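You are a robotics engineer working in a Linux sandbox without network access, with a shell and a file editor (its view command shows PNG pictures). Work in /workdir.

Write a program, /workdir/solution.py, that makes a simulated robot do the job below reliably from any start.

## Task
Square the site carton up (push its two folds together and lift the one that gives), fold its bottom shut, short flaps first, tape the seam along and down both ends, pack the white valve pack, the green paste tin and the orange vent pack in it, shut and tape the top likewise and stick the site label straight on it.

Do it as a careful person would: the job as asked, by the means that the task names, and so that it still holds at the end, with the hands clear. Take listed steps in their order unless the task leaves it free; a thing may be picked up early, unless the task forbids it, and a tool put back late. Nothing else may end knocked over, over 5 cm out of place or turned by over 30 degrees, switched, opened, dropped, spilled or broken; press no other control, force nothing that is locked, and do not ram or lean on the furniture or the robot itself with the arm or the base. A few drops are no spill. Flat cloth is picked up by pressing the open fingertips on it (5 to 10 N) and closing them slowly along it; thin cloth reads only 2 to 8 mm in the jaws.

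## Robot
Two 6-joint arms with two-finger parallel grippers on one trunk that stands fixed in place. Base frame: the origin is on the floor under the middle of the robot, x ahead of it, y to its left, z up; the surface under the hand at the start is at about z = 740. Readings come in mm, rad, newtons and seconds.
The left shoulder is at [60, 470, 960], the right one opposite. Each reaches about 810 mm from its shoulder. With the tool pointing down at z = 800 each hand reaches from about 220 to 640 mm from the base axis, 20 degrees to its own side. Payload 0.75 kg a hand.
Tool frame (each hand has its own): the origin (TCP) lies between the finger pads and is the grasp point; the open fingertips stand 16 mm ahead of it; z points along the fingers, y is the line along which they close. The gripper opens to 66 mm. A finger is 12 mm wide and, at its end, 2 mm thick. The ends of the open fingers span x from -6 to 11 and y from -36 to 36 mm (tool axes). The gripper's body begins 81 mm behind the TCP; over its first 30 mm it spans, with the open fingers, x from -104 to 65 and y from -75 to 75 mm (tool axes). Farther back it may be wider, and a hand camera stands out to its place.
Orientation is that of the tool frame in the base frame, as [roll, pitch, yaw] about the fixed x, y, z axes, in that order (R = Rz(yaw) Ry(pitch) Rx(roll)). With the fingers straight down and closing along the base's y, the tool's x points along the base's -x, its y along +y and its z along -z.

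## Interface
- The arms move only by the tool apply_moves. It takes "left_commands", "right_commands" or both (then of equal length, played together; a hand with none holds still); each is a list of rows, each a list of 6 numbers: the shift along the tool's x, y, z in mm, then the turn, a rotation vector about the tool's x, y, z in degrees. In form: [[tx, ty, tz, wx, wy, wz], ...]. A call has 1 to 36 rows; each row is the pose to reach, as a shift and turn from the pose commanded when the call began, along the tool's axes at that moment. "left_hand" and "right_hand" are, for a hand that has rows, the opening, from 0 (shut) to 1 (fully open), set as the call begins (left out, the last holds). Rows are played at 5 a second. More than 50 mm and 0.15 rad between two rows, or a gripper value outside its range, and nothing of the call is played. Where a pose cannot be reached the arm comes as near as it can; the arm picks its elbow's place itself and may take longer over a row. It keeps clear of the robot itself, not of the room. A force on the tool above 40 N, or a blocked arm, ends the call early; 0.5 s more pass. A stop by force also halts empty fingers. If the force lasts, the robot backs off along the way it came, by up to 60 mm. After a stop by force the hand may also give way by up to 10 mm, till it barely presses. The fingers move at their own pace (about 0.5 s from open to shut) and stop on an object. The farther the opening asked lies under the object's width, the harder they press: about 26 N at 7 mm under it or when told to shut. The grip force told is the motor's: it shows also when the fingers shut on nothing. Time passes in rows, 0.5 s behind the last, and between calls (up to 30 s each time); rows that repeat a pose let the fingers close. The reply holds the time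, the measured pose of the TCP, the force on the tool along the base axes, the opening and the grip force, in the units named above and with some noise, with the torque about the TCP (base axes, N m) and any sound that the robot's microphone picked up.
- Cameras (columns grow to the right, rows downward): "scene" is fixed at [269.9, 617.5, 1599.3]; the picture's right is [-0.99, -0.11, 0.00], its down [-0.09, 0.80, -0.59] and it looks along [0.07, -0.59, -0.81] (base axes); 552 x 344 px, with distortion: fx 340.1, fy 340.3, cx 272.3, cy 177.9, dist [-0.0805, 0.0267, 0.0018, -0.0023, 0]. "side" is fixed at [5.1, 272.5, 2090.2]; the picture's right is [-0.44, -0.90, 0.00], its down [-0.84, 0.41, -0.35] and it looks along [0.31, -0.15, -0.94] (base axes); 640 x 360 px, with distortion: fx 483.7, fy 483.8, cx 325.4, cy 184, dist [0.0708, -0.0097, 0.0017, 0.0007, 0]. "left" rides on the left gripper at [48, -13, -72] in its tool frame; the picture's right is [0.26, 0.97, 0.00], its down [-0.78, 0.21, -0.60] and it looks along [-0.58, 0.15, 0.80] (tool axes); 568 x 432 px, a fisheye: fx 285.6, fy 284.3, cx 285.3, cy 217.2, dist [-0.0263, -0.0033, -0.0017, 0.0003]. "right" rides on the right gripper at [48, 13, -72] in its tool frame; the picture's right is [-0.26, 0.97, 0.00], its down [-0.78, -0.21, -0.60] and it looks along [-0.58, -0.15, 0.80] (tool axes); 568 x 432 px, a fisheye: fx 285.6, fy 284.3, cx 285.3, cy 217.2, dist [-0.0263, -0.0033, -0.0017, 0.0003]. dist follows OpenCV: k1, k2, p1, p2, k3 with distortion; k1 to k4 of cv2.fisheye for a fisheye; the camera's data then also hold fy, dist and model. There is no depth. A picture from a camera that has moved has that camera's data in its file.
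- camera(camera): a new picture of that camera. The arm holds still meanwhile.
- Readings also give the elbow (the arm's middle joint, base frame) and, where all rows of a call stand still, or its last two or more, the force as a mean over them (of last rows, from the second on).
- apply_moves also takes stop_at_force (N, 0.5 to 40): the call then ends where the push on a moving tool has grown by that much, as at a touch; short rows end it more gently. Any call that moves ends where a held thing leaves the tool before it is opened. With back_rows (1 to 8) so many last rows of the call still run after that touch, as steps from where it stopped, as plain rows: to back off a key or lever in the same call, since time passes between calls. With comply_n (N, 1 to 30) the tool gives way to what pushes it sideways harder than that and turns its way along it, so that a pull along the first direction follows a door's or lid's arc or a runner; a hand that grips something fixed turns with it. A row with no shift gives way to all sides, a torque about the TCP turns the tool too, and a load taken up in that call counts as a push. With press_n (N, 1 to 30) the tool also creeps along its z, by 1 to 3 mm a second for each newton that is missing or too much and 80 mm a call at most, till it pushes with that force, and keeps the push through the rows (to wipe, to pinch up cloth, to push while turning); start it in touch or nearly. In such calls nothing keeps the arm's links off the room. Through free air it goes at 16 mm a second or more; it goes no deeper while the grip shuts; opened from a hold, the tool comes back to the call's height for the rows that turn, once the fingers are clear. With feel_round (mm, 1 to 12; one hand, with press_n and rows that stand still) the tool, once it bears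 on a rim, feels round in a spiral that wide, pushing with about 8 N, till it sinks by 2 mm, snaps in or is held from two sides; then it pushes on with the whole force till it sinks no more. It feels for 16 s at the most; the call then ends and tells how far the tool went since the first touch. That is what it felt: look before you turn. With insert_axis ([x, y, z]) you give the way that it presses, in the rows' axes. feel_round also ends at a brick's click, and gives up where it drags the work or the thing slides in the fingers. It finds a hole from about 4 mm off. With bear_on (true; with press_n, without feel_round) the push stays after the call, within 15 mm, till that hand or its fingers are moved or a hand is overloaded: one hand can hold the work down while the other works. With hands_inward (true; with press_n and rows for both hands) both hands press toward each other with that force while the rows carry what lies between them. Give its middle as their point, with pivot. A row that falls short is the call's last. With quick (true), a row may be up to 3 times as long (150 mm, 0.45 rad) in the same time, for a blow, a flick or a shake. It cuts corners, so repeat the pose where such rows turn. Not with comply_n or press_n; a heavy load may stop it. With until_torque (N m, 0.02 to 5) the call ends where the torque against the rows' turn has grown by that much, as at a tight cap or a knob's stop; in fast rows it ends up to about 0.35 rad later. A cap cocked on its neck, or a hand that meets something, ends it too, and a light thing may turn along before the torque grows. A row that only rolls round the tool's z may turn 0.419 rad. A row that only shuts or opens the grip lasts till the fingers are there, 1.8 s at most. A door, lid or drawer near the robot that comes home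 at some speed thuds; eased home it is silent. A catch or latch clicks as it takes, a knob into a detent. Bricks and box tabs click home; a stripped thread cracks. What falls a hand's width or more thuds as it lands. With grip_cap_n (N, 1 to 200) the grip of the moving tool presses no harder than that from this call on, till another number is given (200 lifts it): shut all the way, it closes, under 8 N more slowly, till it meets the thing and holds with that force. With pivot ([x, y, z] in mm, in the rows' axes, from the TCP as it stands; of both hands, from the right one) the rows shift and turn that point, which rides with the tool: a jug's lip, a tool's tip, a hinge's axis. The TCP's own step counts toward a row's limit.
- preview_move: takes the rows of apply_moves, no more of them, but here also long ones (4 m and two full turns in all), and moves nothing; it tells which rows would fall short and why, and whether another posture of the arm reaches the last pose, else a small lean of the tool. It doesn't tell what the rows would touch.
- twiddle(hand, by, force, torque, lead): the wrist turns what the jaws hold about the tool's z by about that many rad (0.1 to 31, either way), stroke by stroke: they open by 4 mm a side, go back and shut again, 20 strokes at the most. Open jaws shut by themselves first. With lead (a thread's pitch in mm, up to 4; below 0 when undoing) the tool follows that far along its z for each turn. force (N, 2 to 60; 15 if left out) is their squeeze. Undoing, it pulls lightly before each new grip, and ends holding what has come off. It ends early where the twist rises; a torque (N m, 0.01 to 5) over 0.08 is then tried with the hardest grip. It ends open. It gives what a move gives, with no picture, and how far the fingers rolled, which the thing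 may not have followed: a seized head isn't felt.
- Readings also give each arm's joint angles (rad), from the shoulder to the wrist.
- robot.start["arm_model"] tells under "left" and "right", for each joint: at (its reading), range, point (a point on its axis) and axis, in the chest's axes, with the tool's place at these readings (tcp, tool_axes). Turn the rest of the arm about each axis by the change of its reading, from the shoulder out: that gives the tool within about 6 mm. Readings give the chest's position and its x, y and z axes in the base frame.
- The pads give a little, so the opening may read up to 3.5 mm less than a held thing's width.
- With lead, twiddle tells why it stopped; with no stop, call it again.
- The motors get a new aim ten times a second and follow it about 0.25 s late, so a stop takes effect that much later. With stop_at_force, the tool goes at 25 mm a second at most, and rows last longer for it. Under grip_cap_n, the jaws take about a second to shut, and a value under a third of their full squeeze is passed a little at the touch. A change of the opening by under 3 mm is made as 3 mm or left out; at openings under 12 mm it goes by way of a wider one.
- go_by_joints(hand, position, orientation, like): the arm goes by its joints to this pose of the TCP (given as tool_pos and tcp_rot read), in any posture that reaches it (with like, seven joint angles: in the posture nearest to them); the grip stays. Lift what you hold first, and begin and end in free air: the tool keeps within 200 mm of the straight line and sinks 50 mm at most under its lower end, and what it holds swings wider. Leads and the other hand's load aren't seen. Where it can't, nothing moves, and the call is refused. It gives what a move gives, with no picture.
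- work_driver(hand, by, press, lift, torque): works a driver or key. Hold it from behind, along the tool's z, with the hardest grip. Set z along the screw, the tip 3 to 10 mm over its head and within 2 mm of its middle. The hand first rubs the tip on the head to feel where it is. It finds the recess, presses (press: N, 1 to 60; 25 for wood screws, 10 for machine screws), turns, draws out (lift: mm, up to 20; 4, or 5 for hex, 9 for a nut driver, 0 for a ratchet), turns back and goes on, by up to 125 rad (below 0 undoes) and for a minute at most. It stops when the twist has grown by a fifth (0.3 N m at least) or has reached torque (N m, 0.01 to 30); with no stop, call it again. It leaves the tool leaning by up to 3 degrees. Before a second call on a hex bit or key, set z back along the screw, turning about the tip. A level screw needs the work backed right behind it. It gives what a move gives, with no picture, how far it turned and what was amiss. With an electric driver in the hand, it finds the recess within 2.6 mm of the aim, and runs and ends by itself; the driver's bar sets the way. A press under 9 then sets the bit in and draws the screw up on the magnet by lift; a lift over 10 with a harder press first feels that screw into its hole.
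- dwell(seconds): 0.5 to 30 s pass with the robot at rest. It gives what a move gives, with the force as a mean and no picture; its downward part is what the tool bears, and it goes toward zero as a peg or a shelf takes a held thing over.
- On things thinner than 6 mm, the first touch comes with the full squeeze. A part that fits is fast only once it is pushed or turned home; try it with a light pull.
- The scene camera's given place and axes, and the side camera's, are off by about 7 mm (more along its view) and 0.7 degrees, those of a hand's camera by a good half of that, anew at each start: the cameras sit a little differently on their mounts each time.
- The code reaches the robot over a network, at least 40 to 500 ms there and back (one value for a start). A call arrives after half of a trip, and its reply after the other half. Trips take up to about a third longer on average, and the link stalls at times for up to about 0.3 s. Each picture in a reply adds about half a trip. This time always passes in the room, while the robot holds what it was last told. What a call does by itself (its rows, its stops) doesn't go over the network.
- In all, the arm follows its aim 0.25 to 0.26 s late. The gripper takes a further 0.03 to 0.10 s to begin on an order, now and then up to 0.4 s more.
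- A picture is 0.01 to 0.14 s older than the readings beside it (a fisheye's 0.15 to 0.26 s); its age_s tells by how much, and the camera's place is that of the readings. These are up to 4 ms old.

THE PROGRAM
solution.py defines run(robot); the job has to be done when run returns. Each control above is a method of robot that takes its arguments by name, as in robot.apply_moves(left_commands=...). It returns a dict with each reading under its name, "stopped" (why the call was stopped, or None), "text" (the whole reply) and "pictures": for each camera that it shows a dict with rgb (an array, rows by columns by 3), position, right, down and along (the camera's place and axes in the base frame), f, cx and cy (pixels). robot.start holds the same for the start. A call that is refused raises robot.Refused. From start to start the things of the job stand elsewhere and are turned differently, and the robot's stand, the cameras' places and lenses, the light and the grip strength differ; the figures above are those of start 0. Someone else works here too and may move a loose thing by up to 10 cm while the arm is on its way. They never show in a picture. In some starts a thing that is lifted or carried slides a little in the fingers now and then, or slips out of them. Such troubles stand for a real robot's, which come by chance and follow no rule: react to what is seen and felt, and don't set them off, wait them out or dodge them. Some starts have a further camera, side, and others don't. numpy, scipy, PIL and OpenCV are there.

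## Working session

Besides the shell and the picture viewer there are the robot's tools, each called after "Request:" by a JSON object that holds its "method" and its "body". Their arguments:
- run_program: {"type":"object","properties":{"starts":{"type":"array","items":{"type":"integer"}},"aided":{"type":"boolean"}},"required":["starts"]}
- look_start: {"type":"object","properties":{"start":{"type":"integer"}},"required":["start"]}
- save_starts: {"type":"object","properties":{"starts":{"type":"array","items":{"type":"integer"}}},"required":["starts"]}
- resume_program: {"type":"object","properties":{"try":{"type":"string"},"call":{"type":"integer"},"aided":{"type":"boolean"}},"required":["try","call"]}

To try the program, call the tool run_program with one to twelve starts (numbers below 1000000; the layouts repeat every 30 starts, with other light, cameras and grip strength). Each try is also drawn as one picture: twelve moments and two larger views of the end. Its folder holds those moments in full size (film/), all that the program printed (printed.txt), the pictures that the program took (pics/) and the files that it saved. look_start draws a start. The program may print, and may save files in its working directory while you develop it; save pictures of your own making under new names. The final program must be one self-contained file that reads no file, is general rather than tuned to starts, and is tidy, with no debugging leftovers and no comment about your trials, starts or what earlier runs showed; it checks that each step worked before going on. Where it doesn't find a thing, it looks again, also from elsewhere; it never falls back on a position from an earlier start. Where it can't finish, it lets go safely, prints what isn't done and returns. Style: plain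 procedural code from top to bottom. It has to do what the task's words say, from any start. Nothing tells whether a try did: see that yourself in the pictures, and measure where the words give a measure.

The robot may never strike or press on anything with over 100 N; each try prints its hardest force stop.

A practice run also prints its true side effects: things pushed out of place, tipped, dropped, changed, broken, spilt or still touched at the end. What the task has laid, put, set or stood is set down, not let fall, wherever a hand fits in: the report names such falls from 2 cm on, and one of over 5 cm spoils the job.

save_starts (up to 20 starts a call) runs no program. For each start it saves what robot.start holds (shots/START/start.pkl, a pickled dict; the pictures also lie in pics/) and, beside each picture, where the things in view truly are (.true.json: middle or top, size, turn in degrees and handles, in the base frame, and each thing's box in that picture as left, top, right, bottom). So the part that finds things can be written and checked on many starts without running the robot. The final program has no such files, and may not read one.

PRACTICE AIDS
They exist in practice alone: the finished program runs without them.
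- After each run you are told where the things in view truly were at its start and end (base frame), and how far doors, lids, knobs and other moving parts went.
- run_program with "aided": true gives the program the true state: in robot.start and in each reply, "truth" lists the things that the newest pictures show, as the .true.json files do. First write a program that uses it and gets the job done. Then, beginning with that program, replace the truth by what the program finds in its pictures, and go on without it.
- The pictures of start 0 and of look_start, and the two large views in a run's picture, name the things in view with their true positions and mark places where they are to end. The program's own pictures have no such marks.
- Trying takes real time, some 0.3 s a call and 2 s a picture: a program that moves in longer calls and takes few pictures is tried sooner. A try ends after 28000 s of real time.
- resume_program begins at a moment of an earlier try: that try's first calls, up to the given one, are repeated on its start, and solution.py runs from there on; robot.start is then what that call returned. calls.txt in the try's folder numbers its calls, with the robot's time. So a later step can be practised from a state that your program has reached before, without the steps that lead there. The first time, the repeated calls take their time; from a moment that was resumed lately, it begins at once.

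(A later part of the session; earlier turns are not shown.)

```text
truly, at the start (base frame, mm): site carton middle [500.0, -203.0, 742.0], turned -62.0 degrees; white valve pack middle [391.0, -10.0, 759.0], turned -180.0 degrees; site carton inside top [461.0, -224.0, 818.0], turned -62.0 degrees; green paste tin middle [395.0, 219.0, 758.0], turned 18.0 degrees; orange vent pack middle [404.0, 119.0, 756.0], turned -120.0 degrees; site label middle [505.0, 40.0, 815.0], turned -104.0 degrees; site carton left bottom flap middle [408.0, -211.0, 748.0], turned to 0.0 degrees (shut 90.0, open 0.0); site carton front bottom flap middle [421.0, -244.0, 742.0], turned to 0.0 degrees (shut 90.0, open 0.0); label feeder middle [530.0, 34.0, 777.0], turned -104.0 degrees; site carton left wall middle [483.0, -172.0, 748.0], turned to 2.0 degrees (shut 90.0, open 0.0); site carton back bottom flap middle [492.0, -377.0, 751.0], turned to 0.0 degrees (shut 90.0, open 0.0); site carton left top flap middle [559.0, -132.0, 748.0], turned to 0.0 degrees (shut 90.0, open 0.0); site carton back wall middle [570.0, -335.0, 751.0], turned to 178.0 degrees (shut 90.0, open 0.0); site carton front top flap middle [578.0, -161.0, 742.0], turned to 0.0 degrees (shut 90.0, open 0.0); site carton back top flap middle [649.0, -294.0, 751.0], turned to 0.0 degrees (shut 90.0, open 0.0)
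truly, at the end (base frame, mm): site carton middle [424.0, -246.0, 742.0], turned -59.0 degrees; white valve pack middle [511.0, 175.0, 759.0], turned 177.0 degrees; site carton inside top [386.0, -269.0, 818.0], turned -59.0 degrees; green paste tin middle [395.0, 219.0, 758.0], turned 18.0 degrees; orange vent pack middle [404.0, 119.0, 756.0], turned -120.0 degrees; site label middle [505.0, 40.0, 815.0], turned -104.0 degrees; site carton back bottom flap middle [418.0, -407.0, 812.0], turned to 0.0 degrees (shut 90.0, open 0.0); site carton right bottom flap middle [444.0, -442.0, 775.0], turned to -0.0 degrees (shut 90.0, open 0.0); site carton back wall middle [494.0, -360.0, 812.0], turned to 153.7 degrees (shut 90.0, open 0.0); site carton back top flap middle [570.0, -314.0, 812.0], turned to 0.0 degrees (shut 90.0, open 0.0); site carton left bottom flap middle [329.0, -253.0, 779.0], turned to 0.0 degrees (shut 90.0, open 0.0); blue tape gun middle [566.0, -676.0, 769.0], turned 15.0 degrees; site carton front bottom flap middle [348.0, -292.0, 742.0], turned to 0.0 degrees (shut 90.0, open 0.0)
truly, parts that move: site carton left bottom flap turns from 90 (shut) to 0 (open) degrees: 0 at the start, 0 to 0 on the way, 0 at the end; site carton front bottom flap turns from 90 (shut) to 0 (open) degrees: 0 at the start, 0 to 0 on the way, 0 at the end; site carton left wall turns from 90 (shut) to 0 (open) degrees: 2 at the start, 2 to 81.9 on the way, 26.3 at the end; site carton back bottom flap turns from 90 (shut) to 0 (open) degrees: 0 at the start, 0 to 0 on the way, 0 at the end; site carton left top flap turns from 90 (shut) to 0 (open) degrees: 0 at the start, 0 to 0 on the way, 0 at the end; site carton back wall turns from 90 (shut) to 0 (open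) degrees: 178 at the start, 98.1 to 178 on the way, 153.7 at the end; site carton front top flap turns from 90 (shut) to 0 (open) degrees: 0 at the start, 0 to 0.1 on the way, 0.1 at the end; site carton back top flap turns from 90 (shut) to 0 (open) degrees: 0 at the start, 0 to 0 on the way, 0 at the end
Mishap: stopped in row 1 (left hand): the force on the tool passed its limit at 40 N (the readings are from after the stop); the commanded pose is now the measured one
Mishap: the right arm cannot reach along its way
Mishap: the right arm cannot reach along its way
Mishap: the right arm cannot reach along its way
Mishap: the right arm cannot reach along its way
Mishap: the right arm cannot reach along its way
Mishap: the right arm cannot reach along its way
Not done: square the carton up; stand it up; fold its bottom shut; tape the bottom; turn it over; pack the valve pack; pack the paste tin; pack the vent pack; fold its top shut; tape the top; stick the label on; put the tape gun back; clear the hands

start 61: the program ran to its end; ended at 2039 s after 908 calls; force stops 0; side effects: none; picture: runs/093_start61/film.png
truly, at the start (base frame, mm): site carton middle [291.0, -157.0, 742.0], turned -75.0 degrees; white valve pack middle [283.0, 148.0, 759.0], turned -95.0 degrees; site carton inside top [248.0, -169.0, 818.0], turned -75.0 degrees; green paste tin middle [378.0, 182.0, 758.0], turned 69.0 degrees; orange vent pack middle [307.0, 46.0, 756.0], turned -37.0 degrees; site label middle [499.0, 118.0, 815.0], turned -79.0 degrees; site carton back top flap middle [415.0, -279.0, 751.0], turned to 0.0 degrees (shut 90.0, open 0.0); site carton front top flap middle [377.0, -134.0, 742.0], turned to 0.0 degrees (shut 90.0, open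 0.0); site carton back wall middle [329.0, -302.0, 751.0], turned to 178.0 degrees (shut 90.0, open 0.0); site carton left top flap middle [364.0, -101.0, 748.0], turned to 0.0 degrees (shut 90.0, open 0.0); site carton left wall middle [282.0, -123.0, 748.0], turned to 2.0 degrees (shut 90.0, open 0.0); label feeder middle [524.0, 123.0, 777.0], turned -79.0 degrees; site carton back bottom flap middle [244.0, -325.0, 751.0], turned to 0.0 degrees (shut 90.0, open 0.0); site carton front bottom flap middle [205.0, -180.0, 742.0], turned to 0.0 degrees (shut 90.0, open 0.0); site carton left bottom flap middle [200.0, -145.0, 748.0], turned to 0.0 degrees (shut 90.0, open 0.0); blue tape gun middle [469.0, -487.0, 769.0], turned 9.0 degrees
truly, at the end (base frame, mm): site carton middle [458.0, -93.0, 792.0], turned -40.0 degrees; white valve pack middle [368.0, -99.0, 766.0], turned -126.0 degrees; site carton inside top [409.0, -152.0, 748.0], turned -40.0 degrees; green paste tin middle [480.0, -167.0, 765.0], turned 61.0 degrees; orange vent pack middle [426.0, -127.0, 759.0], turned 50.0 degrees; site label middle [426.0, -126.0, 845.0], turned -130.0 degrees; blue tape gun middle [469.0, -486.0, 769.0], turned 9.0 degrees; site carton back top flap middle [382.0, -180.0, 843.0], turned to 90.2 degrees (shut 90.0, open 0.0); site carton right top flap middle [465.0, -198.0, 839.0], turned to 90.0 degrees (shut 90.0, open 0.0); site carton back wall middle [358.0, -209.0, 792.0], turned to 89.1 degrees (shut 90.0, open 0.0)
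truly, parts that move: site carton back top flap turns from 90 (shut) to 0 (open) degrees: 0 at the start, -2.3 to 90.3 on the way, 90.2 at the end; site carton front top flap turns from 90 (shut) to 0 (open) degrees: 0 at the start, -1.1 to 90.3 on the way, 90.3 at the end; site carton back wall turns from 90 (shut) to 0 (open) degrees: 178 at the start, 45 to 178 on the way, 89.1 at the end; site carton left top flap turns from 90 (shut) to 0 (open) degrees: 0 at the start, 0 to 128.7 on the way, 90 at the end; site carton left wall turns from 90 (shut) to 0 (open) degrees: 2 at the start, 2 to 135 on the way, 90.9 at the end; site carton back bottom flap turns from 90 (shut) to 0 (open) degrees: 0 at the start, -0.1 to 90.3 on the way, 90 at the end; site carton front bottom flap turns from 90 (shut) to 0 (open) degrees: 0 at the start, -6.2 to 90.3 on the way, 90 at the end; site carton left bottom flap turns from 90 (shut) to 0 (open) degrees: 0 at the start, 0 to 136.5 on the way, 89.7 at the end
Tape: 219 mm along the seam, and down the ends 4 mm and 50 mm
Tape: 227 mm along the seam, and down the ends 50 mm and 50 mm
Tape: 227 mm along the seam, and down the ends 50 mm and 50 mm
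Label: 0.5 degrees askew
The carton is packed, taped and labelled.

start 64: the program ran to its end; ended at 1744 s after 892 calls; force stops 0; side effects: none; picture: runs/093_start64/film.png
truly, at the start (base frame, mm): site carton middle [415.0, -75.0, 742.0], turned -90.0 degrees; white valve pack middle [558.0, 272.0, 759.0], turned -89.0 degrees; site carton inside top [370.0, -75.0, 818.0], turned -90.0 degrees; green paste tin middle [315.0, 92.0, 758.0], turned 2.0 degrees; orange vent pack middle [402.0, 265.0, 756.0], turned -163.0 degrees; site label middle [530.0, 150.0, 815.0], turned -90.0 degrees; site carton front bottom flap middle [326.0, -75.0, 742.0], turned to 0.0 degrees (shut 90.0, open 0.0); site carton left bottom flap middle [330.0, -40.0, 748.0], turned to 0.0 degrees (shut 90.0, open 0.0); site carton back bottom flap middle [326.0, -225.0, 751.0], turned to 0.0 degrees (shut 90.0, open 0.0); site carton left wall middle [415.0, -40.0, 748.0], turned to 2.0 degrees (shut 90.0, open 0.0); site carton back wall middle [415.0, -225.0, 751.0], turned to 178.0 degrees (shut 90.0, open 0.0); site carton right bottom flap middle [330.0, -260.0, 744.0], turned to -0.0 degrees (shut 90.0, open 0.0); label feeder middle [556.0, 150.0, 777.0], turned -90.0 degrees; site carton right wall middle [415.0, -260.0, 744.0], turned to 2.0 degrees (shut 90.0, open 0.0); site carton left top flap middle [500.0, -40.0, 748.0], turned to 0.0 degrees (shut 90.0, open 0.0); site carton front top flap middle [504.0, -75.0, 742.0], turned to 0.0 degrees (shut 90.0, open 0.0)
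truly, at the end (base frame, mm): site carton middle [464.0, -94.0, 792.0], turned -43.0 degrees; white valve pack middle [378.0, -94.0, 766.0], turned -131.0 degrees; green paste tin middle [477.0, -177.0, 765.0], turned -2.0 degrees; orange vent pack middle [430.0, -131.0, 759.0], turned -133.0 degrees; site label middle [433.0, -126.0, 845.0], turned -133.0 degrees; blue tape gun middle [445.0, -480.0, 769.0], turned 10.0 degrees; site carton right top flap middle [465.0, -200.0, 839.0], turned to 89.9 degrees (shut 90.0, open 0.0); site carton back top flap middle [385.0, -178.0, 843.0], turned to 90.1 degrees (shut 90.0, open 0.0); site carton back wall middle [359.0, -206.0, 792.0], turned to 89.9 degrees (shut 90.0, open 0.0)
truly, parts that move: site carton front bottom flap turns from 90 (shut) to 0 (open) degrees: 0 at the start, -5.2 to 90.3 on the way, 90 at the end; site carton left bottom flap turns from 90 (shut) to 0 (open) degrees: 0 at the start, 0 to 138.9 on the way, 89.7 at the end; site carton back bottom flap turns from 90 (shut) to 0 (open) degrees: 0 at the start, -0.2 to 90.3 on the way, 90 at the end; site carton left wall turns from 90 (shut) to 0 (open) degrees: 2 at the start, 2 to 135 on the way, 90.1 at the end; site carton back wall turns from 90 (shut) to 0 (open) degrees: 178 at the start, 45 to 178 on the way, 89.9 at the end; site carton right bottom flap turns from 90 (shut) to 0 (open) degrees: -0 at the start, -0 to 137.8 on the way, 89.7 at the end; site carton right wall turns from 90 (shut) to 0 (open) degrees: 2 at the start, 2 to 135 on the way, 90.1 at the end; site carton left top flap turns from 90 (shut) to 0 (open) degrees: 0 at the start, 0 to 128.8 on the way, 89.9 at the end
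Tape: 227 mm along the seam, and down the ends 50 mm and 50 mm
Tape: 227 mm along the seam, and down the ends 50 mm and 50 mm
Label: -0.1 degrees askew
The carton is packed, taped and labelled.

start 69: the program ran to its end; ended at 1793 s after 851 calls; force stops 0; side effects: none; picture: runs/093_start69/film.png
truly, at the start (base frame, mm): site carton middle [504.0, -208.0, 742.0], turned -74.0 degrees; white valve pack middle [384.0, 36.0, 759.0], turned -36.0 degrees; site carton inside top [461.0, -220.0, 818.0], turned -74.0 degrees; green paste tin middle [350.0, 196.0, 758.0], turned 153.0 degrees; orange vent pack middle [520.0, 145.0, 756.0], turned -163.0 degrees; site label middle [580.0, 0.0, 815.0], turned -90.0 degrees; site carton left bottom flap middle [413.0, -198.0, 748.0], turned to 0.0 degrees (shut 90.0, open 0.0); site carton front bottom flap middle [419.0, -233.0, 742.0], turned to 0.0 degrees (shut 90.0, open 0.0); site carton left wall middle [494.0, -174.0, 748.0], turned to 2.0 degrees (shut 90.0, open 0.0); site carton back bottom flap middle [461.0, -377.0, 751.0], turned to 0.0 degrees (shut 90.0, open 0.0); site carton left top flap middle [576.0, -150.0, 748.0], turned to 0.0 degrees (shut 90.0, open 0.0); site carton back wall middle [547.0, -351.0, 751.0], turned to 178.0 degrees (shut 90.0, open 0.0); site carton front top flap middle [589.0, -182.0, 742.0], turned to 0.0 degrees (shut 90.0, open 0.0); site carton right bottom flap middle [475.0, -409.0, 744.0], turned to -0.0 degrees (shut 90.0, open 0.0); site carton back top flap middle [632.0, -326.0, 751.0], turned to 0.0 degrees (shut 90.0, open 0.0); label feeder middle [606.0, 0.0, 777.0], turned -90.0 degrees
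truly, at the end (base frame, mm): site carton middle [479.0, -102.0, 792.0], turned -35.0 degrees; white valve pack middle [393.0, -121.0, 766.0], turned -125.0 degrees; green paste tin middle [509.0, -179.0, 765.0], turned 159.0 degrees; orange vent pack middle [453.0, -143.0, 759.0], turned -125.0 degrees; site label middle [453.0, -137.0, 845.0], turned -124.0 degrees; blue tape gun middle [502.0, -558.0, 769.0], turned 17.0 degrees; site carton back top flap middle [414.0, -197.0, 843.0], turned to 90.2 degrees (shut 90.0, open 0.0); site carton back wall middle [392.0, -228.0, 792.0], turned to 90.3 degrees (shut 90.0, open 0.0); site carton right top flap middle [496.0, -208.0, 839.0], turned to 90.0 degrees (shut 90.0, open 0.0)
truly, parts that move: site carton left bottom flap turns from 90 (shut) to 0 (open) degrees: 0 at the start, 0 to 128.2 on the way, 89.7 at the end; site carton front bottom flap turns from 90 (shut) to 0 (open) degrees: 0 at the start, -9.4 to 90.3 on the way, 90 at the end; site carton left wall turns from 90 (shut) to 0 (open) degrees: 2 at the start, 2 to 134.8 on the way, 89.7 at the end; site carton back bottom flap turns from 90 (shut) to 0 (open) degrees: 0 at the start, -0.1 to 90.3 on the way, 90 at the end; site carton left top flap turns from 90 (shut) to 0 (open) degrees: 0 at the start, 0 to 125.7 on the way, 90 at the end; site carton back wall turns from 90 (shut) to 0 (open) degrees: 178 at the start, 45.2 to 178 on the way, 90.3 at the end; site carton front top flap turns from 90 (shut) to 0 (open) degrees: 0 at the start, -1.7 to 90.3 on the way, 90.3 at the end; site carton right bottom flap turns from 90 (shut) to 0 (open) degrees: -0 at the start, -0 to 132.9 on the way, 89.7 at the end
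Mishap: the short flap has jammed between the fingers
Tape: 227 mm along the seam, and down the ends 50 mm and 50 mm
Tape: 227 mm along the seam, and down the ends 50 mm and 50 mm
Label: 0.8 degrees askew
The carton is packed, taped and labelled.

start 70: the program ran to its end; ended at 1741 s after 862 calls; force stops 0; side effects: none; picture: runs/093_start70/film.png
truly, at the start (base frame, mm): site carton middle [465.0, -25.0, 742.0], turned -90.0 degrees; white valve pack middle [434.0, 189.0, 759.0], turned 125.0 degrees; site carton inside top [420.0, -25.0, 818.0], turned -90.0 degrees; green paste tin middle [552.0, 355.0, 758.0], turned 177.0 degrees; orange vent pack middle [342.0, 299.0, 756.0], turned 30.0 degrees; site label middle [580.0, 200.0, 815.0], turned -90.0 degrees; site carton left bottom flap middle [380.0, 10.0, 748.0], turned to 0.0 degrees (shut 90.0, open 0.0); site carton front bottom flap middle [376.0, -25.0, 742.0], turned to 0.0 degrees (shut 90.0, open 0.0); label feeder middle [606.0, 200.0, 777.0], turned -90.0 degrees; site carton back bottom flap middle [376.0, -175.0, 751.0], turned to 0.0 degrees (shut 90.0, open 0.0); site carton left wall middle [465.0, 10.0, 748.0], turned to 2.0 degrees (shut 90.0, open 0.0); site carton right bottom flap middle [380.0, -210.0, 744.0], turned to -0.0 degrees (shut 90.0, open 0.0); site carton back wall middle [465.0, -175.0, 751.0], turned to 178.0 degrees (shut 90.0, open 0.0); site carton right wall middle [465.0, -210.0, 744.0], turned to 2.0 degrees (shut 90.0, open 0.0); site carton left top flap middle [550.0, 10.0, 748.0], turned to 0.0 degrees (shut 90.0, open 0.0); site carton front top flap middle [554.0, -25.0, 742.0], turned to 0.0 degrees (shut 90.0, open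 0.0)
truly, at the end (base frame, mm): site carton middle [468.0, -96.0, 792.0], turned -42.0 degrees; white valve pack middle [378.0, -99.0, 766.0], turned 50.0 degrees; green paste tin middle [489.0, -168.0, 765.0], turned 162.0 degrees; orange vent pack middle [433.0, -133.0, 759.0], turned 49.0 degrees; site label middle [436.0, -129.0, 845.0], turned -132.0 degrees; blue tape gun middle [469.0, -431.0, 769.0], turned 10.0 degrees; site carton back top flap middle [390.0, -181.0, 843.0], turned to 90.1 degrees (shut 90.0, open 0.0); site carton right top flap middle [472.0, -201.0, 839.0], turned to 90.0 degrees (shut 90.0, open 0.0); site carton back wall middle [365.0, -209.0, 792.0], turned to 89.3 degrees (shut 90.0, open 0.0)
truly, parts that move: site carton left bottom flap turns from 90 (shut) to 0 (open) degrees: 0 at the start, 0 to 140.6 on the way, 89.7 at the end; site carton front bottom flap turns from 90 (shut) to 0 (open) degrees: 0 at the start, -4 to 90.3 on the way, 90 at the end; site carton back bottom flap turns from 90 (shut) to 0 (open) degrees: 0 at the start, -0.7 to 90.3 on the way, 90 at the end; site carton left wall turns from 90 (shut) to 0 (open) degrees: 2 at the start, 2 to 135 on the way, 90.7 at the end; site carton right bottom flap turns from 90 (shut) to 0 (open) degrees: -0 at the start, -0 to 138.2 on the way, 89.7 at the end; site carton back wall turns from 90 (shut) to 0 (open) degrees: 178 at the start, 45 to 178 on the way, 89.3 at the end; site carton right wall turns from 90 (shut) to 0 (open) degrees: 2 at the start, 2 to 135 on the way, 90.7 at the end; site carton left top flap turns from 90 (shut) to 0 (open) degrees: 0 at the start, 0 to 126.5 on the way, 90 at the end
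Tape: 227 mm along the seam, and down the ends 50 mm and 50 mm
Tape: 227 mm along the seam, and down the ends 50 mm and 50 mm
Label: 0.1 degrees askew
The carton is packed, taped and labelled.

start 71: the program ran to its end; ended at 1870 s after 864 calls; force stops 0; side effects: none; picture: runs/093_start71/film.png
truly, at the start (base frame, mm): site carton middle [305.0, -123.0, 742.0], turned -92.0 degrees; white valve pack middle [342.0, 182.0, 759.0], turned -178.0 degrees; site carton inside top [261.0, -121.0, 818.0], turned -92.0 degrees; green paste tin middle [393.0, 345.0, 758.0], turned -134.0 degrees; orange vent pack middle [323.0, 102.0, 756.0], turned 90.0 degrees; site label middle [495.0, 132.0, 815.0], turned -72.0 degrees; label feeder middle [519.0, 140.0, 777.0], turned -72.0 degrees; site carton left wall middle [307.0, -88.0, 748.0], turned to 2.0 degrees (shut 90.0, open 0.0); site carton left bottom flap middle [222.0, -85.0, 748.0], turned to 0.0 degrees (shut 90.0, open 0.0); site carton front bottom flap middle [217.0, -119.0, 742.0], turned to 0.0 degrees (shut 90.0, open 0.0); site carton left top flap middle [392.0, -91.0, 748.0], turned to 0.0 degrees (shut 90.0, open 0.0); site carton front top flap middle [394.0, -127.0, 742.0], turned to 0.0 degrees (shut 90.0, open 0.0); site carton back wall middle [299.0, -273.0, 751.0], turned to 178.0 degrees (shut 90.0, open 0.0); site carton back bottom flap middle [210.0, -269.0, 751.0], turned to 0.0 degrees (shut 90.0, open 0.0); site carton back top flap middle [388.0, -276.0, 751.0], turned to 0.0 degrees (shut 90.0, open 0.0); site carton right wall middle [298.0, -308.0, 744.0], turned to 2.0 degrees (shut 90.0, open 0.0)
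truly, at the end (base frame, mm): site carton middle [459.0, -93.0, 792.0], turned -41.0 degrees; white valve pack middle [369.0, -101.0, 766.0], turned -127.0 degrees; site carton inside top [409.0, -151.0, 748.0], turned -41.0 degrees; green paste tin middle [483.0, -168.0, 765.0], turned -146.0 degrees; orange vent pack middle [427.0, -132.0, 759.0], turned 50.0 degrees; site label middle [430.0, -124.0, 845.0], turned -130.0 degrees; blue tape gun middle [407.0, -494.0, 769.0], turned 35.0 degrees; site carton back top flap middle [384.0, -180.0, 843.0], turned to 90.1 degrees (shut 90.0, open 0.0); site carton right top flap middle [465.0, -199.0, 839.0], turned to 89.9 degrees (shut 90.0, open 0.0); site carton back wall middle [359.0, -209.0, 792.0], turned to 90.3 degrees (shut 90.0, open 0.0)
truly, parts that move: site carton left wall turns from 90 (shut) to 0 (open) degrees: 2 at the start, 2 to 135 on the way, 89.7 at the end; site carton left bottom flap turns from 90 (shut) to 0 (open) degrees: 0 at the start, -0.2 to 131.4 on the way, 89.7 at the end; site carton front bottom flap turns from 90 (shut) to 0 (open) degrees: 0 at the start, -5.1 to 90.3 on the way, 90 at the end; site carton left top flap turns from 90 (shut) to 0 (open) degrees: 0 at the start, 0 to 124.6 on the way, 89.9 at the end; site carton front top flap turns from 90 (shut) to 0 (open) degrees: 0 at the start, -2.8 to 90.3 on the way, 90.2 at the end; site carton back wall turns from 90 (shut) to 0 (open) degrees: 178 at the start, 45 to 178 on the way, 90.3 at the end; site carton back bottom flap turns from 90 (shut) to 0 (open) degrees: 0 at the start, -0.9 to 90.3 on the way, 90 at the end; site carton back top flap turns from 90 (shut) to 0 (open) degrees: 0 at the start, -2.3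 to 90.3 on the way, 90.1 at the end
Mishap: the vent pack is no longer where it was
Tape: 227 mm along the seam, and down the ends 50 mm and 50 mm
Tape: 227 mm along the seam, and down the ends 50 mm and 50 mm
Label: 0.7 degrees askew
The carton is packed, taped and labelled.

start 78: the program ran to its end; ended at 1872 s after 945 calls; force stops 1, the hardest at 40 N; side effects: none; picture: runs/093_start78/film.png
truly, at the start (base frame, mm): site carton middle [463.0, -67.0, 742.0], turned -84.0 degrees; white valve pack middle [387.0, 284.0, 759.0], turned 30.0 degrees; site carton inside top [418.0, -71.0, 818.0], turned -84.0 degrees; green paste tin middle [644.0, 158.0, 758.0], turned 81.0 degrees; orange vent pack middle [287.0, 13.0, 756.0], turned 73.0 degrees; site label middle [484.0, 141.0, 815.0], turned -95.0 degrees; site carton front bottom flap middle [374.0, -75.0, 742.0], turned to 0.0 degrees (shut 90.0, open 0.0); site carton left bottom flap middle [375.0, -40.0, 748.0], turned to 0.0 degrees (shut 90.0, open 0.0); site carton back bottom flap middle [389.0, -224.0, 751.0], turned to 0.0 degrees (shut 90.0, open 0.0); site carton right bottom flap middle [396.0, -259.0, 744.0], turned to -0.0 degrees (shut 90.0, open 0.0); site carton left wall middle [459.0, -32.0, 748.0], turned to 2.0 degrees (shut 90.0, open 0.0); site carton back wall middle [477.0, -216.0, 751.0], turned to 178.0 degrees (shut 90.0, open 0.0); site carton right wall middle [481.0, -251.0, 744.0], turned to 2.0 degrees (shut 90.0, open 0.0); label feeder middle [510.0, 139.0, 777.0], turned -95.0 degrees; site carton left top flap middle [544.0, -23.0, 748.0], turned to 0.0 degrees (shut 90.0, open 0.0); site carton front top flap middle [551.0,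 -58.0, 742.0], turned to 0.0 degrees (shut 90.0, open 0.0)
truly, at the end (base frame, mm): site carton middle [472.0, -100.0, 792.0], turned -43.0 degrees; white valve pack middle [378.0, -103.0, 766.0], turned 49.0 degrees; site carton inside top [420.0, -157.0, 748.0], turned -43.0 degrees; green paste tin middle [487.0, -177.0, 765.0], turned 136.0 degrees; orange vent pack middle [437.0, -135.0, 759.0], turned 47.0 degrees; site label middle [438.0, -129.0, 845.0], turned -132.0 degrees; blue tape gun middle [442.0, -435.0, 769.0], turned 16.0 degrees; site carton right top flap middle [474.0, -205.0, 839.0], turned to 90.0 degrees (shut 90.0, open 0.0); site carton back top flap middle [391.0, -183.0, 843.0], turned to 90.1 degrees (shut 90.0, open 0.0); site carton back wall middle [366.0, -211.0, 792.0], turned to 88.6 degrees (shut 90.0, open 0.0)
truly, parts that move: site carton front bottom flap turns from 90 (shut) to 0 (open) degrees: 0 at the start, -6.7 to 90.3 on the way, 90 at the end; site carton left bottom flap turns from 90 (shut) to 0 (open) degrees: 0 at the start, 0 to 136.1 on the way, 89.7 at the end; site carton back bottom flap turns from 90 (shut) to 0 (open) degrees: 0 at the start, -0.2 to 90.3 on the way, 90 at the end; site carton right bottom flap turns from 90 (shut) to 0 (open) degrees: -0 at the start, -0 to 136.3 on the way, 89.7 at the end; site carton left wall turns from 90 (shut) to 0 (open) degrees: 2 at the start, 2 to 133.5 on the way, 91.4 at the end; site carton back wall turns from 90 (shut) to 0 (open) degrees: 178 at the start, 46.5 to 178 on the way, 88.6 at the end; site carton right wall turns from 90 (shut) to 0 (open) degrees: 2 at the start, 2 to 133.5 on the way, 91.4 at the end; site carton left top flap turns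 from 90 (shut) to 0 (open) degrees: 0 at the start, 0 to 126.8 on the way, 90 at the end
Mishap: stopped in row 9 (left hand): the force on the tool passed its limit at 40 N (the readings are from after the stop); the commanded pose is now the measured one
Tape: 227 mm along the seam, and down the ends 50 mm and 50 mm
Mishap: the vent pack is no longer where it was
Tape: 227 mm along the seam, and down the ends 50 mm and 50 mm
Label: 0.3 degrees askew
The carton is packed, taped and labelled.

start 80: the program ran to its end; ended at 2038 s after 894 calls; force stops 0; side effects: none; picture: runs/093_start80/film.png
truly, at the start (base frame, mm): site carton middle [484.0, -257.0, 742.0], turned -97.0 degrees; white valve pack middle [382.0, -42.0, 759.0], turned 40.0 degrees; site carton inside top [439.0, -252.0, 818.0], turned -97.0 degrees; green paste tin middle [369.0, 67.0, 758.0], turned -107.0 degrees; orange vent pack middle [554.0, 189.0, 756.0], turned 105.0 degrees; site label middle [522.0, 50.0, 815.0], turned -97.0 degrees; site carton back wall middle [466.0, -406.0, 751.0], turned to 178.0 degrees (shut 90.0, open 0.0); site carton back bottom flap middle [378.0, -395.0, 751.0], turned to 0.0 degrees (shut 90.0, open 0.0); site carton back top flap middle [554.0, -416.0, 751.0], turned to 0.0 degrees (shut 90.0, open 0.0); site carton front bottom flap middle [396.0, -246.0, 742.0], turned to 0.0 degrees (shut 90.0, open 0.0); site carton left wall middle [488.0, -222.0, 748.0], turned to 2.0 degrees (shut 90.0, open 0.0); site carton front top flap middle [572.0, -267.0, 742.0], turned to 0.0 degrees (shut 90.0, open 0.0); site carton left bottom flap middle [404.0, -212.0, 748.0], turned to 0.0 degrees (shut 90.0, open 0.0); site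 carton left top flap middle [572.0, -232.0, 748.0], turned to 0.0 degrees (shut 90.0, open 0.0); carton leaflet middle [762.0, -281.0, 873.0], turned -95.0 degrees; label feeder middle [548.0, 47.0, 777.0], turned -97.0 degrees
truly, at the end (base frame, mm): site carton middle [473.0, -101.0, 792.0], turned -42.0 degrees; white valve pack middle [383.0, -106.0, 766.0], turned 48.0 degrees; site carton inside top [422.0, -158.0, 748.0], turned -42.0 degrees; green paste tin middle [491.0, -176.0, 765.0], turned 171.0 degrees; orange vent pack middle [440.0, -138.0, 759.0], turned 48.0 degrees; site label middle [445.0, -131.0, 845.0], turned -131.0 degrees; blue tape gun middle [492.0, -645.0, 769.0], turned 0.0 degrees; site carton back top flap middle [395.0, -187.0, 843.0], turned to 90.2 degrees (shut 90.0, open 0.0); site carton right top flap middle [476.0, -207.0, 839.0], turned to 90.0 degrees (shut 90.0, open 0.0); site carton back wall middle [370.0, -215.0, 792.0], turned to 89.9 degrees (shut 90.0, open 0.0)
truly, parts that move: site carton back wall turns from 90 (shut) to 0 (open) degrees: 178 at the start, 45 to 178 on the way, 89.9 at the end; site carton back bottom flap turns from 90 (shut) to 0 (open) degrees: 0 at the start, -0.7 to 90.3 on the way, 90 at the end; site carton back top flap turns from 90 (shut) to 0 (open) degrees: 0 at the start, -2 to 90.3 on the way, 90.2 at the end; site carton front bottom flap turns from 90 (shut) to 0 (open) degrees: 0 at the start, -6.8 to 90.3 on the way, 90 at the end; site carton left wall turns from 90 (shut) to 0 (open) degrees: 2 at the start, 2 to 135 on the way, 90.1 at the end; site carton front top flap turns from 90 (shut) to 0 (open) degrees: 0 at the start, -0.7 to 90.3 on the way, 90.3 at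 the end; site carton left bottom flap turns from 90 (shut) to 0 (open) degrees: 0 at the start, -0.1 to 132.1 on the way, 89.7 at the end; site carton left top flap turns from 90 (shut) to 0 (open) degrees: 0 at the start, 0 to 128.2 on the way, 90 at the end
Tape: 227 mm along the seam, and down the ends 50 mm and 50 mm
Tape: 227 mm along the seam, and down the ends 50 mm and 50 mm
Label: 1.1 degrees askew
The carton is packed, taped and labelled.

start 89: the program ran to its end; ended at 1809 s after 863 calls; force stops 0; side effects: none; picture: runs/093_start89/film.png
truly, at the start (base frame, mm): site carton middle [327.0, -116.0, 742.0], turned -74.0 degrees; white valve pack middle [396.0, 170.0, 759.0], turned -94.0 degrees; site carton inside top [284.0, -128.0, 818.0], turned -74.0 degrees; green paste tin middle [536.0, 275.0, 758.0], turned 162.0 degrees; orange vent pack middle [300.0, 186.0, 756.0], turned 26.0 degrees; site label middle [482.0, 143.0, 815.0], turned -84.0 degrees; site carton left wall middle [318.0, -83.0, 748.0], turned to 2.0 degrees (shut 90.0, open 0.0); site carton left bottom flap middle [236.0, -105.0, 748.0], turned to 0.0 degrees (shut 90.0, open 0.0); site carton front bottom flap middle [242.0, -140.0, 742.0], turned to 0.0 degrees (shut 90.0, open 0.0); site carton left top flap middle [400.0, -60.0, 748.0], turned to 0.0 degrees (shut 90.0, open 0.0); site carton back wall middle [368.0, -261.0, 751.0], turned to 178.0 degrees (shut 90.0, open 0.0); site carton front top flap middle [413.0, -93.0, 742.0], turned to 0.0 degrees (shut 90.0, open 0.0); site carton back bottom flap middle [282.0, -285.0, 751.0], turned to 0.0 degrees (shut 90.0, open 0.0); site carton back top flap middle [453.0, -237.0,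 751.0], turned to 0.0 degrees (shut 90.0, open 0.0); label feeder middle [508.0, 145.0, 777.0], turned -84.0 degrees; blue tape gun middle [431.0, -430.0, 769.0], turned 11.0 degrees
truly, at the end (base frame, mm): site carton middle [460.0, -95.0, 792.0], turned -42.0 degrees; white valve pack middle [366.0, -105.0, 766.0], turned -131.0 degrees; site carton inside top [409.0, -153.0, 748.0], turned -42.0 degrees; green paste tin middle [481.0, -169.0, 765.0], turned -168.0 degrees; orange vent pack middle [427.0, -133.0, 759.0], turned 48.0 degrees; site label middle [427.0, -128.0, 845.0], turned -131.0 degrees; blue tape gun middle [434.0, -429.0, 769.0], turned 11.0 degrees; site carton right top flap middle [464.0, -201.0, 839.0], turned to 90.0 degrees (shut 90.0, open 0.0); site carton back top flap middle [383.0, -181.0, 843.0], turned to 90.1 degrees (shut 90.0, open 0.0); site carton back wall middle [357.0, -210.0, 792.0], turned to 89.7 degrees (shut 90.0, open 0.0)
truly, parts that move: site carton left wall turns from 90 (shut) to 0 (open) degrees: 2 at the start, 2 to 135 on the way, 90.3 at the end; site carton left bottom flap turns from 90 (shut) to 0 (open) degrees: 0 at the start, 0 to 139.3 on the way, 89.7 at the end; site carton front bottom flap turns from 90 (shut) to 0 (open) degrees: 0 at the start, -3.6 to 90.3 on the way, 90 at the end; site carton left top flap turns from 90 (shut) to 0 (open) degrees: 0 at the start, -0.5 to 124.6 on the way, 90 at the end; site carton back wall turns from 90 (shut) to 0 (open) degrees: 178 at the start, 45 to 178 on the way, 89.7 at the end; site carton front top flap turns from 90 (shut) to 0 (open) degrees: 0 at the start, -1 to 90.3 on the way, 90.3 at the end; site carton back bottom flap turns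 from 90 (shut) to 0 (open) degrees: 0 at the start, -0.6 to 90.3 on the way, 90 at the end; site carton back top flap turns from 90 (shut) to 0 (open) degrees: 0 at the start, -1.3 to 90.3 on the way, 90.1 at the end
Tape: 227 mm along the seam, and down the ends 50 mm and 50 mm
Tape: 227 mm along the seam, and down the ends 50 mm and 50 mm
Label: 0.1 degrees askew
The carton is packed, taped and labelled.
```

```bash
cd /workdir && cp solution.py old/solution_093.py && ls runs/093_start73 && grep -n -i "stop\|force" runs/093_start73/calls.txt | head; sed -n 150,200p runs/093_start73/calls.txt | cut -c1-200
```

```text
calls.txt
film
film.png
pics
printed.txt
solution.py
150 282.4 s apply_moves
151 285.5 s apply_moves
152 289.1 s apply_moves
153 293.1 s apply_moves
154 295.6 s apply_moves
155 298.0 s apply_moves
156 299.6 s apply_moves
157 300.6 s dwell
158 300.7 s camera
159 303.8 s apply_moves
160 305.3 s apply_moves
161 306.4 s dwell
162 306.4 s camera
163 310.6 s apply_moves
164 314.4 s apply_moves
165 316.5 s dwell
166 317.9 s apply_moves
167 321.6 s apply_moves
168 322.8 s apply_moves
169 326.7 s apply_moves
170 331.9 s apply_moves
171 333.3 s apply_moves
172 335.3 s apply_moves
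173 340.1 s apply_moves
174 341.2 s dwell
175 341.3 s camera
176 343.4 s apply_moves
177 344.5 s dwell
178 344.5 s camera
179 348.6 s apply_moves
180 352.0 s apply_moves
181 354.0 s dwell
182 355.4 s apply_moves
183 359.2 s apply_moves
184 360.5 s apply_moves
185 364.3 s apply_moves
186 369.5 s apply_moves
187 371.0 s apply_moves
188 373.0 s apply_moves
189 377.8 s apply_moves
190 378.9 s dwell
191 379.0 s camera
192 381.0 s apply_moves
193 382.1 s dwell
194 382.2 s camera
195 386.3 s apply_moves
196 389.7 s apply_moves
197 391.9 s dwell
198 393.2 s apply_moves
199 396.8 s apply_moves
200 398.0 s apply_moves
```

View /workdir/runs/093_start73/film.png

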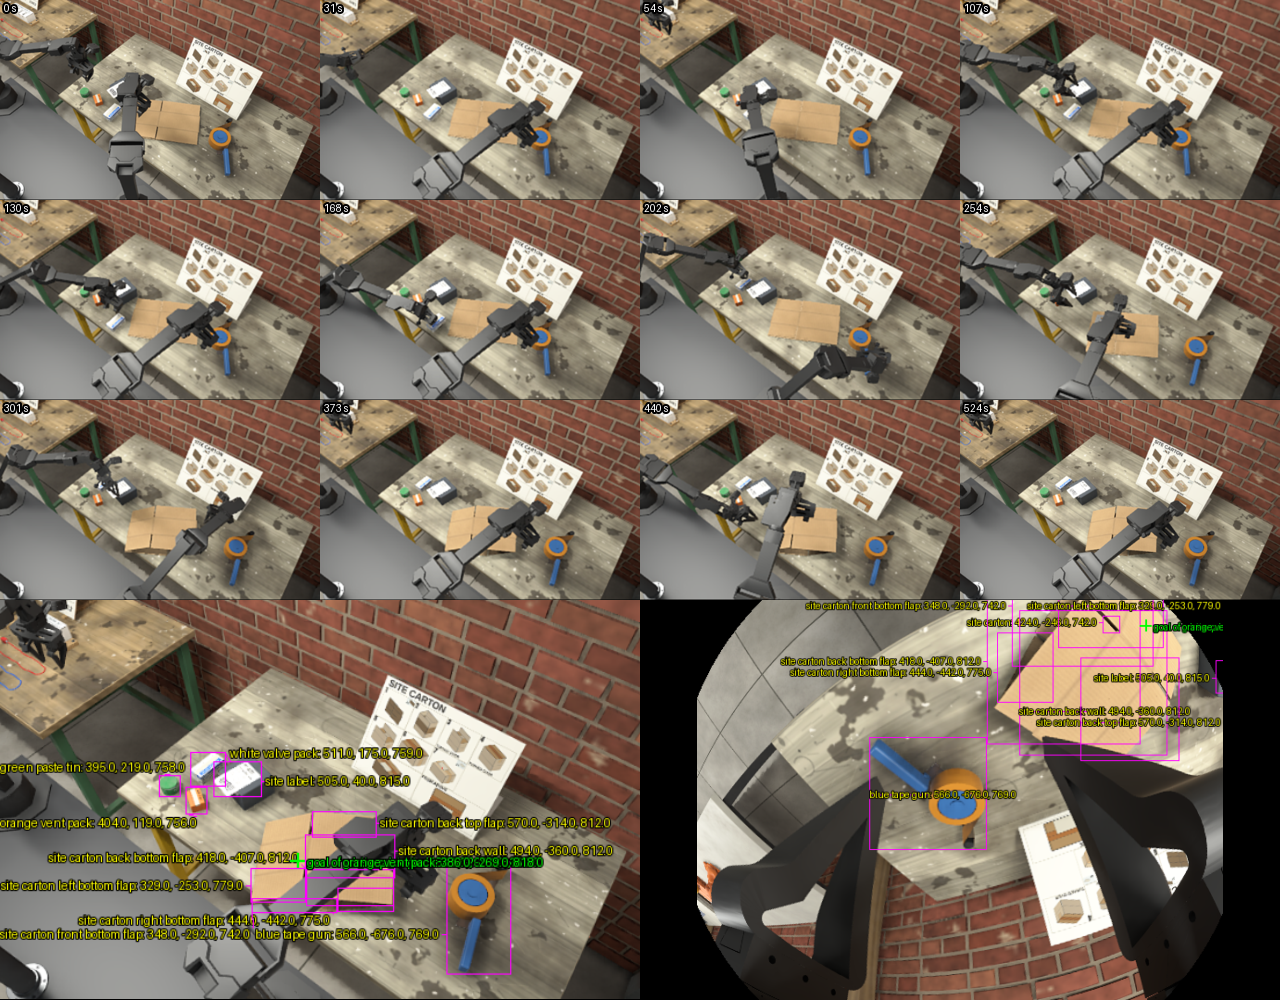

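```bash
cd /workdir && cat src/g_plans.py
```

```text
# ---------------------------------------------------------------- planning

CARTON = ("carton", "flat carton")
MOVABLE = CARTON + GOODS


def clearance(box, skip=CARTON):
    """How far a carton would be from the other things."""
    return distance(outline(carton_parts(box)), room(("bench", "stand", *skip)))


UNDER_WALL = ((50, 100), (38, 78), (26, 55), (20, 28), (14, 3), (1, 1.5))  # (back, rise) past a wall that leans over


def plan_stop(B, skip=CARTON, tilts=(35,), way=((14, 55), (14, 28), (14, 0), (0, 0))):
    """How the left hand can back the carton's fold: it may come close to its joints' limits, but not to the feeder."""
    def rate(*option):
        poses = [stop_finger(B, *option, *step) for step in way]
        return margin(L, poses, ("bench", *skip), 0, extra=[(back, half + 6) for back, half in S["room"]["feeder"]]) + 9

    return choose(rate, product(tilts, (0, -12, 12, -22), (1, -1)))


def rate_fork(B, skip=CARTON):
    return margin(R, [fold_push(B, 2, 34)] + [fold_fork(B, a) for a in (25, 50, 90, 135)], ("bench", *skip), 24) + 7


def raising(box, K):
    """The carton's poses from lying to standing at K. It lands backward, which rights it if it hangs askew."""
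    return [shifted(between(box["K"], K, t), rise * Z - ahead * K[:3, 1]) for t, rise, ahead in
            ((0, 25, 0), (0.25, 60, 15), (0.5, 65, 40), (0.75, 70, 65), (1, 65, 85), (1, 28, 50), (1, 8, 17), (1, 0, 0))]


def onto_flap(box, side, *grip):
    """The right hand's way onto an upper flap, leaning a little while the fingers have room for that."""
    pitch = -1 if side == BACK and box["K"][2, 2] > 0.5 else 1
    return [deep_pinch(box, side, *grip, short, pitch * lean) for short, lean in ((108, 20), (68, 16), (38, 7), (-2, 0))]


def raising_way(box, K, nearer, *grip):
    """The right hand's ways onto the lying carton, with it to K or nearer than that, and off it."""
    K = shifted(K, nearer * np.array([-0.4, -0.9, 0]))
    entry = onto_flap(box, BACK, *grip)
    return entry, [W @ inv(box["K"]) @ entry[-1] for W in raising(box, K)], onto_flap(carton(K), BACK, *grip)[-2::-1]


def plan_raising(box, K, skip=CARTON):
    return choose(lambda *o: margin(R, sum(raising_way(box, K, *o), []), skip, 36),
                  product((0, 30, 60), (0, 30, -30), (10, 0, 20), (1,)))


def plan_pinch(box, skip=CARTON):
    return choose(lambda *o: margin(L, [backed(end_pinch(box, 0, *o), 55)]
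                                    + [end_pinch(box, a, *o) for a in (0, 66)], skip, 30),
                  product((20, 12, 28), (-1, 1)))


def plan_near_hold(K, skip=CARTON):
    return choose(lambda *o: margin(L, [on_top(K, -70, 0, 0, *o)], skip, 36), product((45, 55, 65), (1, -1)))


def stroke(pitch):
    """The roller's way along the seam, from the far wall to the near one: x, z and the gun's pitch."""
    x, z = LENGTH / 2 + 12.5, HEIGHT / 2 + 12.5
    return [(x + 15, -12, pitch), (x, z - 14, pitch), (x - 12.5, z, pitch - 7), (13, z, 62), (-66, z, 50), (-106, z, 32),
            (-x, z - 17, 30), (-x - 25, -12, 28)]


def plan_stroke(K, skip=CARTON):
    def rate(pitch):
        guns = [gun_on(K, *step) for step in stroke(pitch)]
        return min(margin(R, [G @ GUN_GRIP for G in guns], (*skip, "tape gun"), 22),
                   distance(np.vstack([moved(G, GUN_BALLS) for G in guns]), room((*skip, "tape gun"))))

    return choose(rate, product((92, 84, 76)))


def plan_side_hold(K, skip=CARTON):
    guns = [gun_on(K, *step) for step in stroke(92)[3:]]
    passing = np.vstack([moved(G, GUN_BALLS) for G in guns] + [moved(G @ GUN_GRIP, grip_balls(22)) for G in guns])
    return choose(lambda x, *o: margin(L, [on_top(K, x, 55, *o)], skip, 20, passing) + 5,
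                  product((0, -25), (-70, -55, -45), (55, 65), (1, -1)))


def rate_work(K, skip=CARTON):
    """How well the carton's upper end can be folded and taped at a place; the rating stops at the first bad step."""
    box = carton(K)
    steps = (lambda: margin(R, [finger_on(box, side, angle, tilt, 4) for side in (FAR, NEAR)
                                for angle, tilt in ((0, 0), (58, 58), (135, 0))] + [wedge(box, 90)], skip, 34),
             lambda: clearance(carton(K, lower=OPEN if K[2, 3] > BENCH + HEIGHT else SHUT), skip) - 15,
             lambda: plan_pinch(box, skip)[0], lambda: plan_near_hold(K, skip)[0],
             lambda: plan_stroke(K, skip)[0], lambda: plan_side_hold(K, skip)[0])
    return worst(steps)


def worst(steps):
    least = 999.0
    for step in steps:
        least = min(least, step())
        if least < 0:
            break
    return least


def work_places(height):
    """Places for the standing carton, the handiest first."""
    x = max(395, S["edge"] + 125)
    places = product(np.arange(max(365, S["edge"] + 95), 480, 15), range(-230, -100, 15), (-36, -30, -42))
    return [(placed(*p, BENCH + height),)
            for p in sorted(places, key=lambda p: np.hypot(1.5 * (p[0] - x), p[1] + 160) + 3 * abs(p[2] + 35))]


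def front_wall(F):
    return F @ pose(-75 * X)


def flat_balls(F):
    return outline(shape("flat carton", F))


def hardest_squeeze(B):
    return min(22, strength(L, stop_finger(B, 35, 0, 1), B[:3, 0]), strength(R, fold_push(B, 11), B[:3, 0]))


def rate_flat(F, K, skip=CARTON):
    """How well the flat carton can be squared at a place and stood up at K."""
    B = front_wall(F)
    return worst((lambda: 15 + at(F, lattice([-186, 186], [-51], [0], 0)[:, :3])[:, 0].min() - S["edge"],
                  lambda: 4 * (hardest_squeeze(B) - 14),
                  lambda: distance(flat_balls(F), room(("bench", "stand", *skip))), lambda: clearance(lying(B, 135), skip),
                  lambda: plan_stop(B, skip)[0], lambda: rate_fork(B, skip),
                  lambda: min(clearance(carton(W), skip) for W in raising(lying(B, 90), K)[1:6]),
                  lambda: plan_raising(lying(B, 90), K, skip)[0]))


def clear_slide(F, G, skip):
    things = room(("bench", "stand", *skip))
    keep = min(12.0, distance(flat_balls(F), things) - 2)
    return distance(np.vstack([flat_balls(between(F, G, t)) for t in (0.2, 0.4, 0.6, 0.8, 1)]), things) >= keep


def slides(F, nearest=385):
    """Places to slide the flat carton to, the nearest first."""
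    shifts = sorted(product(range(-210, 211, 15), repeat=2), key=lambda d: np.hypot(*d))
    return [(shifted(F, [*d, 0]),) for d in shifts if nearest < F[0, 3] + d[0] < 540 and -330 < F[1, 3] + d[1] < -40]


def plan_flat(F, K, skip):
    """A place to square the flat carton at without turning it."""
    return choose(lambda G: rate_flat(G, K, skip) - np.linalg.norm(G - F) / 50 if clear_slide(F, G, skip) else -99.0,
                  slides(F), 15)


def on_flat(F, hand, along, tilt, heading):
    """Open fingertips on the flat carton; the tool points along a heading, tilted from upright."""
    way = np.array([cosd(heading), sind(heading), 0])
    return tip_at(at(F, [along, 0, 9 + 5 * sind(tilt)]), axes(way * sind(tilt) - Z * cosd(tilt), x=-way))


def plan_press(hand, places, alongs):
    """Poses for a hand that stays on one spot of the flat carton through some places."""
    def way(along, tilt):
        heading = np.degrees(np.arctan2(*(at(places[-1], along * X) - SHOULDER[hand][:3, 3])[1::-1]))
        return [on_flat(F, hand, along, tilt, heading) for F in places]

    rating, option = choose(lambda *o: margin(hand, way(*o), ("bench", *CARTON), 66),
                            ((along, tilt) for tilt in (0, 15, 30) for along in alongs), 12)
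    return rating, way(*option)


def turning(F, by):
    return [turned(F, F[:3, 3], by * t * Z) for t in np.linspace(0, 1, 5)]


def plan_turn(F, by, skip):
    """A place where both hands can turn the flat carton."""
    def rate(G):
        return worst((lambda: distance(np.vstack([flat_balls(W) for W in turning(G, by)]), room(("bench", "stand", *skip))),
                      lambda: 99 if clear_slide(F, G, skip) else -99,
                      lambda: plan_press(L, turning(G, by), (-120, -150))[0],
                      lambda: plan_press(R, turning(G, by), (100,))[0]))

    return choose(rate, slides(F, S["edge"] + 70), 12)


DIAGONAL = unit([LENGTH, -WIDTH, 0])


def flipping(K, spin, x, y):
    """The carton's poses as it is lifted, rolled over about its diagonal above (x, y) and set down there."""
    high = placed(np.clip(x, 390, 425), y, yaw_of(K) + spin, 985)
    rolls = [turned(high, at(high, -20 * Z), a * high[:3, :3] @ DIAGONAL) for a in (0, 45, 90, 135, 180)]
    down = pose([x, y, BENCH + HEIGHT / 2], rolls[-1][:3, :3])
    return [K, shifted(K, 40 * Z)] + rolls + [shifted(down, 45 * Z), down]


def plan_edge(hand, poses, skip=CARTON):
    """A hand's way onto an edge of the carton, along with it and off it; it rolls on the edge as the carton turns over."""
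    def way(tilt, sense, skew):
        held = [on_edge(K, SIDE[hand], tilt * share, sense, skew) for K, share in zip(poses, shares)]
        return [backed(held[0], 50)] + held + [backed(held[-1], 50)]

    shares = [1] * len(poses) if poses[-1][2, 2] > 0 else (1, 1, 0.7, 0.35, 0, -0.35, -0.7, -1, -1)
    rating, option = choose(lambda *o: margin(hand, way(*o), skip, 66), product((35, 25), (-1, 1), (0, -12, 12)))
    return rating, way(*option)


def shifting(K, goal):
    return [K] + [shifted(between(K, goal, t), 6 * Z) for t in (0, 0.33, 0.67, 1)] + [goal]


def upright(K):
    """The same carton's frame with z up and x pointing away from the robot's left."""
    K = K @ spun(180 * X) if K[2, 2] < 0 else K
    return K @ spun(180 * Z) if abs(wrap(yaw_of(K) + 45)) > 90 else K


def plan_flip(K, skip=CARTON):
    def rate(*option):
        poses = flipping(K, *option)
        return worst((lambda: min(clearance(carton(W, SHUT), skip) for W in poses[1:]) - 5,
                      lambda: plan_edge(R, poses, skip)[0], lambda: plan_edge(L, poses, skip)[0],
                      lambda: plan_shift(carton(upright(poses[-1])), placed(*K[:2, 3], -36, BENCH + HEIGHT / 2), skip)[0]))

    options = product((-10, 0, -20, 10), max(400, S["edge"] + 95) + np.array([0, -15, 15]), (-130, -100, -160, -190))
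    return choose(rate, sorted(options, key=lambda o: abs(o[0] + 10) + abs(o[2] + 130) / 3))


def plan_shift(box, K, skip=CARTON):
    """The right hand's ways onto a long flap, with the standing carton to K, and off it."""
    def way(side, *grip):
        entry = onto_flap(box, side, *grip)
        carrying = [W @ inv(box["K"]) @ entry[-1] for W in shifting(box["K"], K)[1:]]
        return entry, carrying, onto_flap(dict(box, K=K), side, *grip)[-2::-1]

    def rate(side, *grip):
        return margin(R, sum(way(side, *grip), []), skip, 36) if abs(box["upper"][side]) < 17 else -99.0

    rating, option = choose(rate, product((FRONT, BACK), (0,), (10, 0), (1, -1)))
    return rating, way(*option)


def peeling(skew):
    """The left hand's way to the label on the feeder and off with it."""
    return [S["at"]["feeder"] @ pose(d) @ label_grip(skew) for d in ([-40, 0, 75], [0, 0, 75], [-40, 0, 81], [-45, 0, 165])]


def plan_label(K, skip=CARTON):
    shut = as_blocks(carton_parts(carton(K, SHUT, SHUT)))
    return choose(lambda skew: min(margin(L, peeling(skew), (*skip, "feeder"), 24, extra=shut),
                                   margin(L, [laying(K, *step, skew) for step in ((-28, 60), (-44, 6), (-100, 30))],
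                                          skip, 7)),
                  product((0, 14, -14, 28, -28)))


def plan_packing(skip):
    """A place for packing, far enough to the right for both hands to reach the bench beside it."""
    def rate(K):
        return min(clearance(carton(K, lower=SHUT), skip) - 10,
                   *(margin(R, stowing(K, name)[0], skip, 50) for name in GOODS))

    places = product((-275, -260, -245, -230), max(455, S["edge"] + 130) + np.array([0, 20, -20]), (-55, -65, -45))
    return choose(rate, [(placed(x, y, yaw, BENCH + HEIGHT / 2),) for y, x, yaw in places])[1][0]


def plan_work(height, skip):
    return choose(lambda K: worst((lambda: rate_work(K, skip), lambda: plan_label(K, skip)[0] if height < HEIGHT else 99)),
                  work_places(height))[1][0]
```

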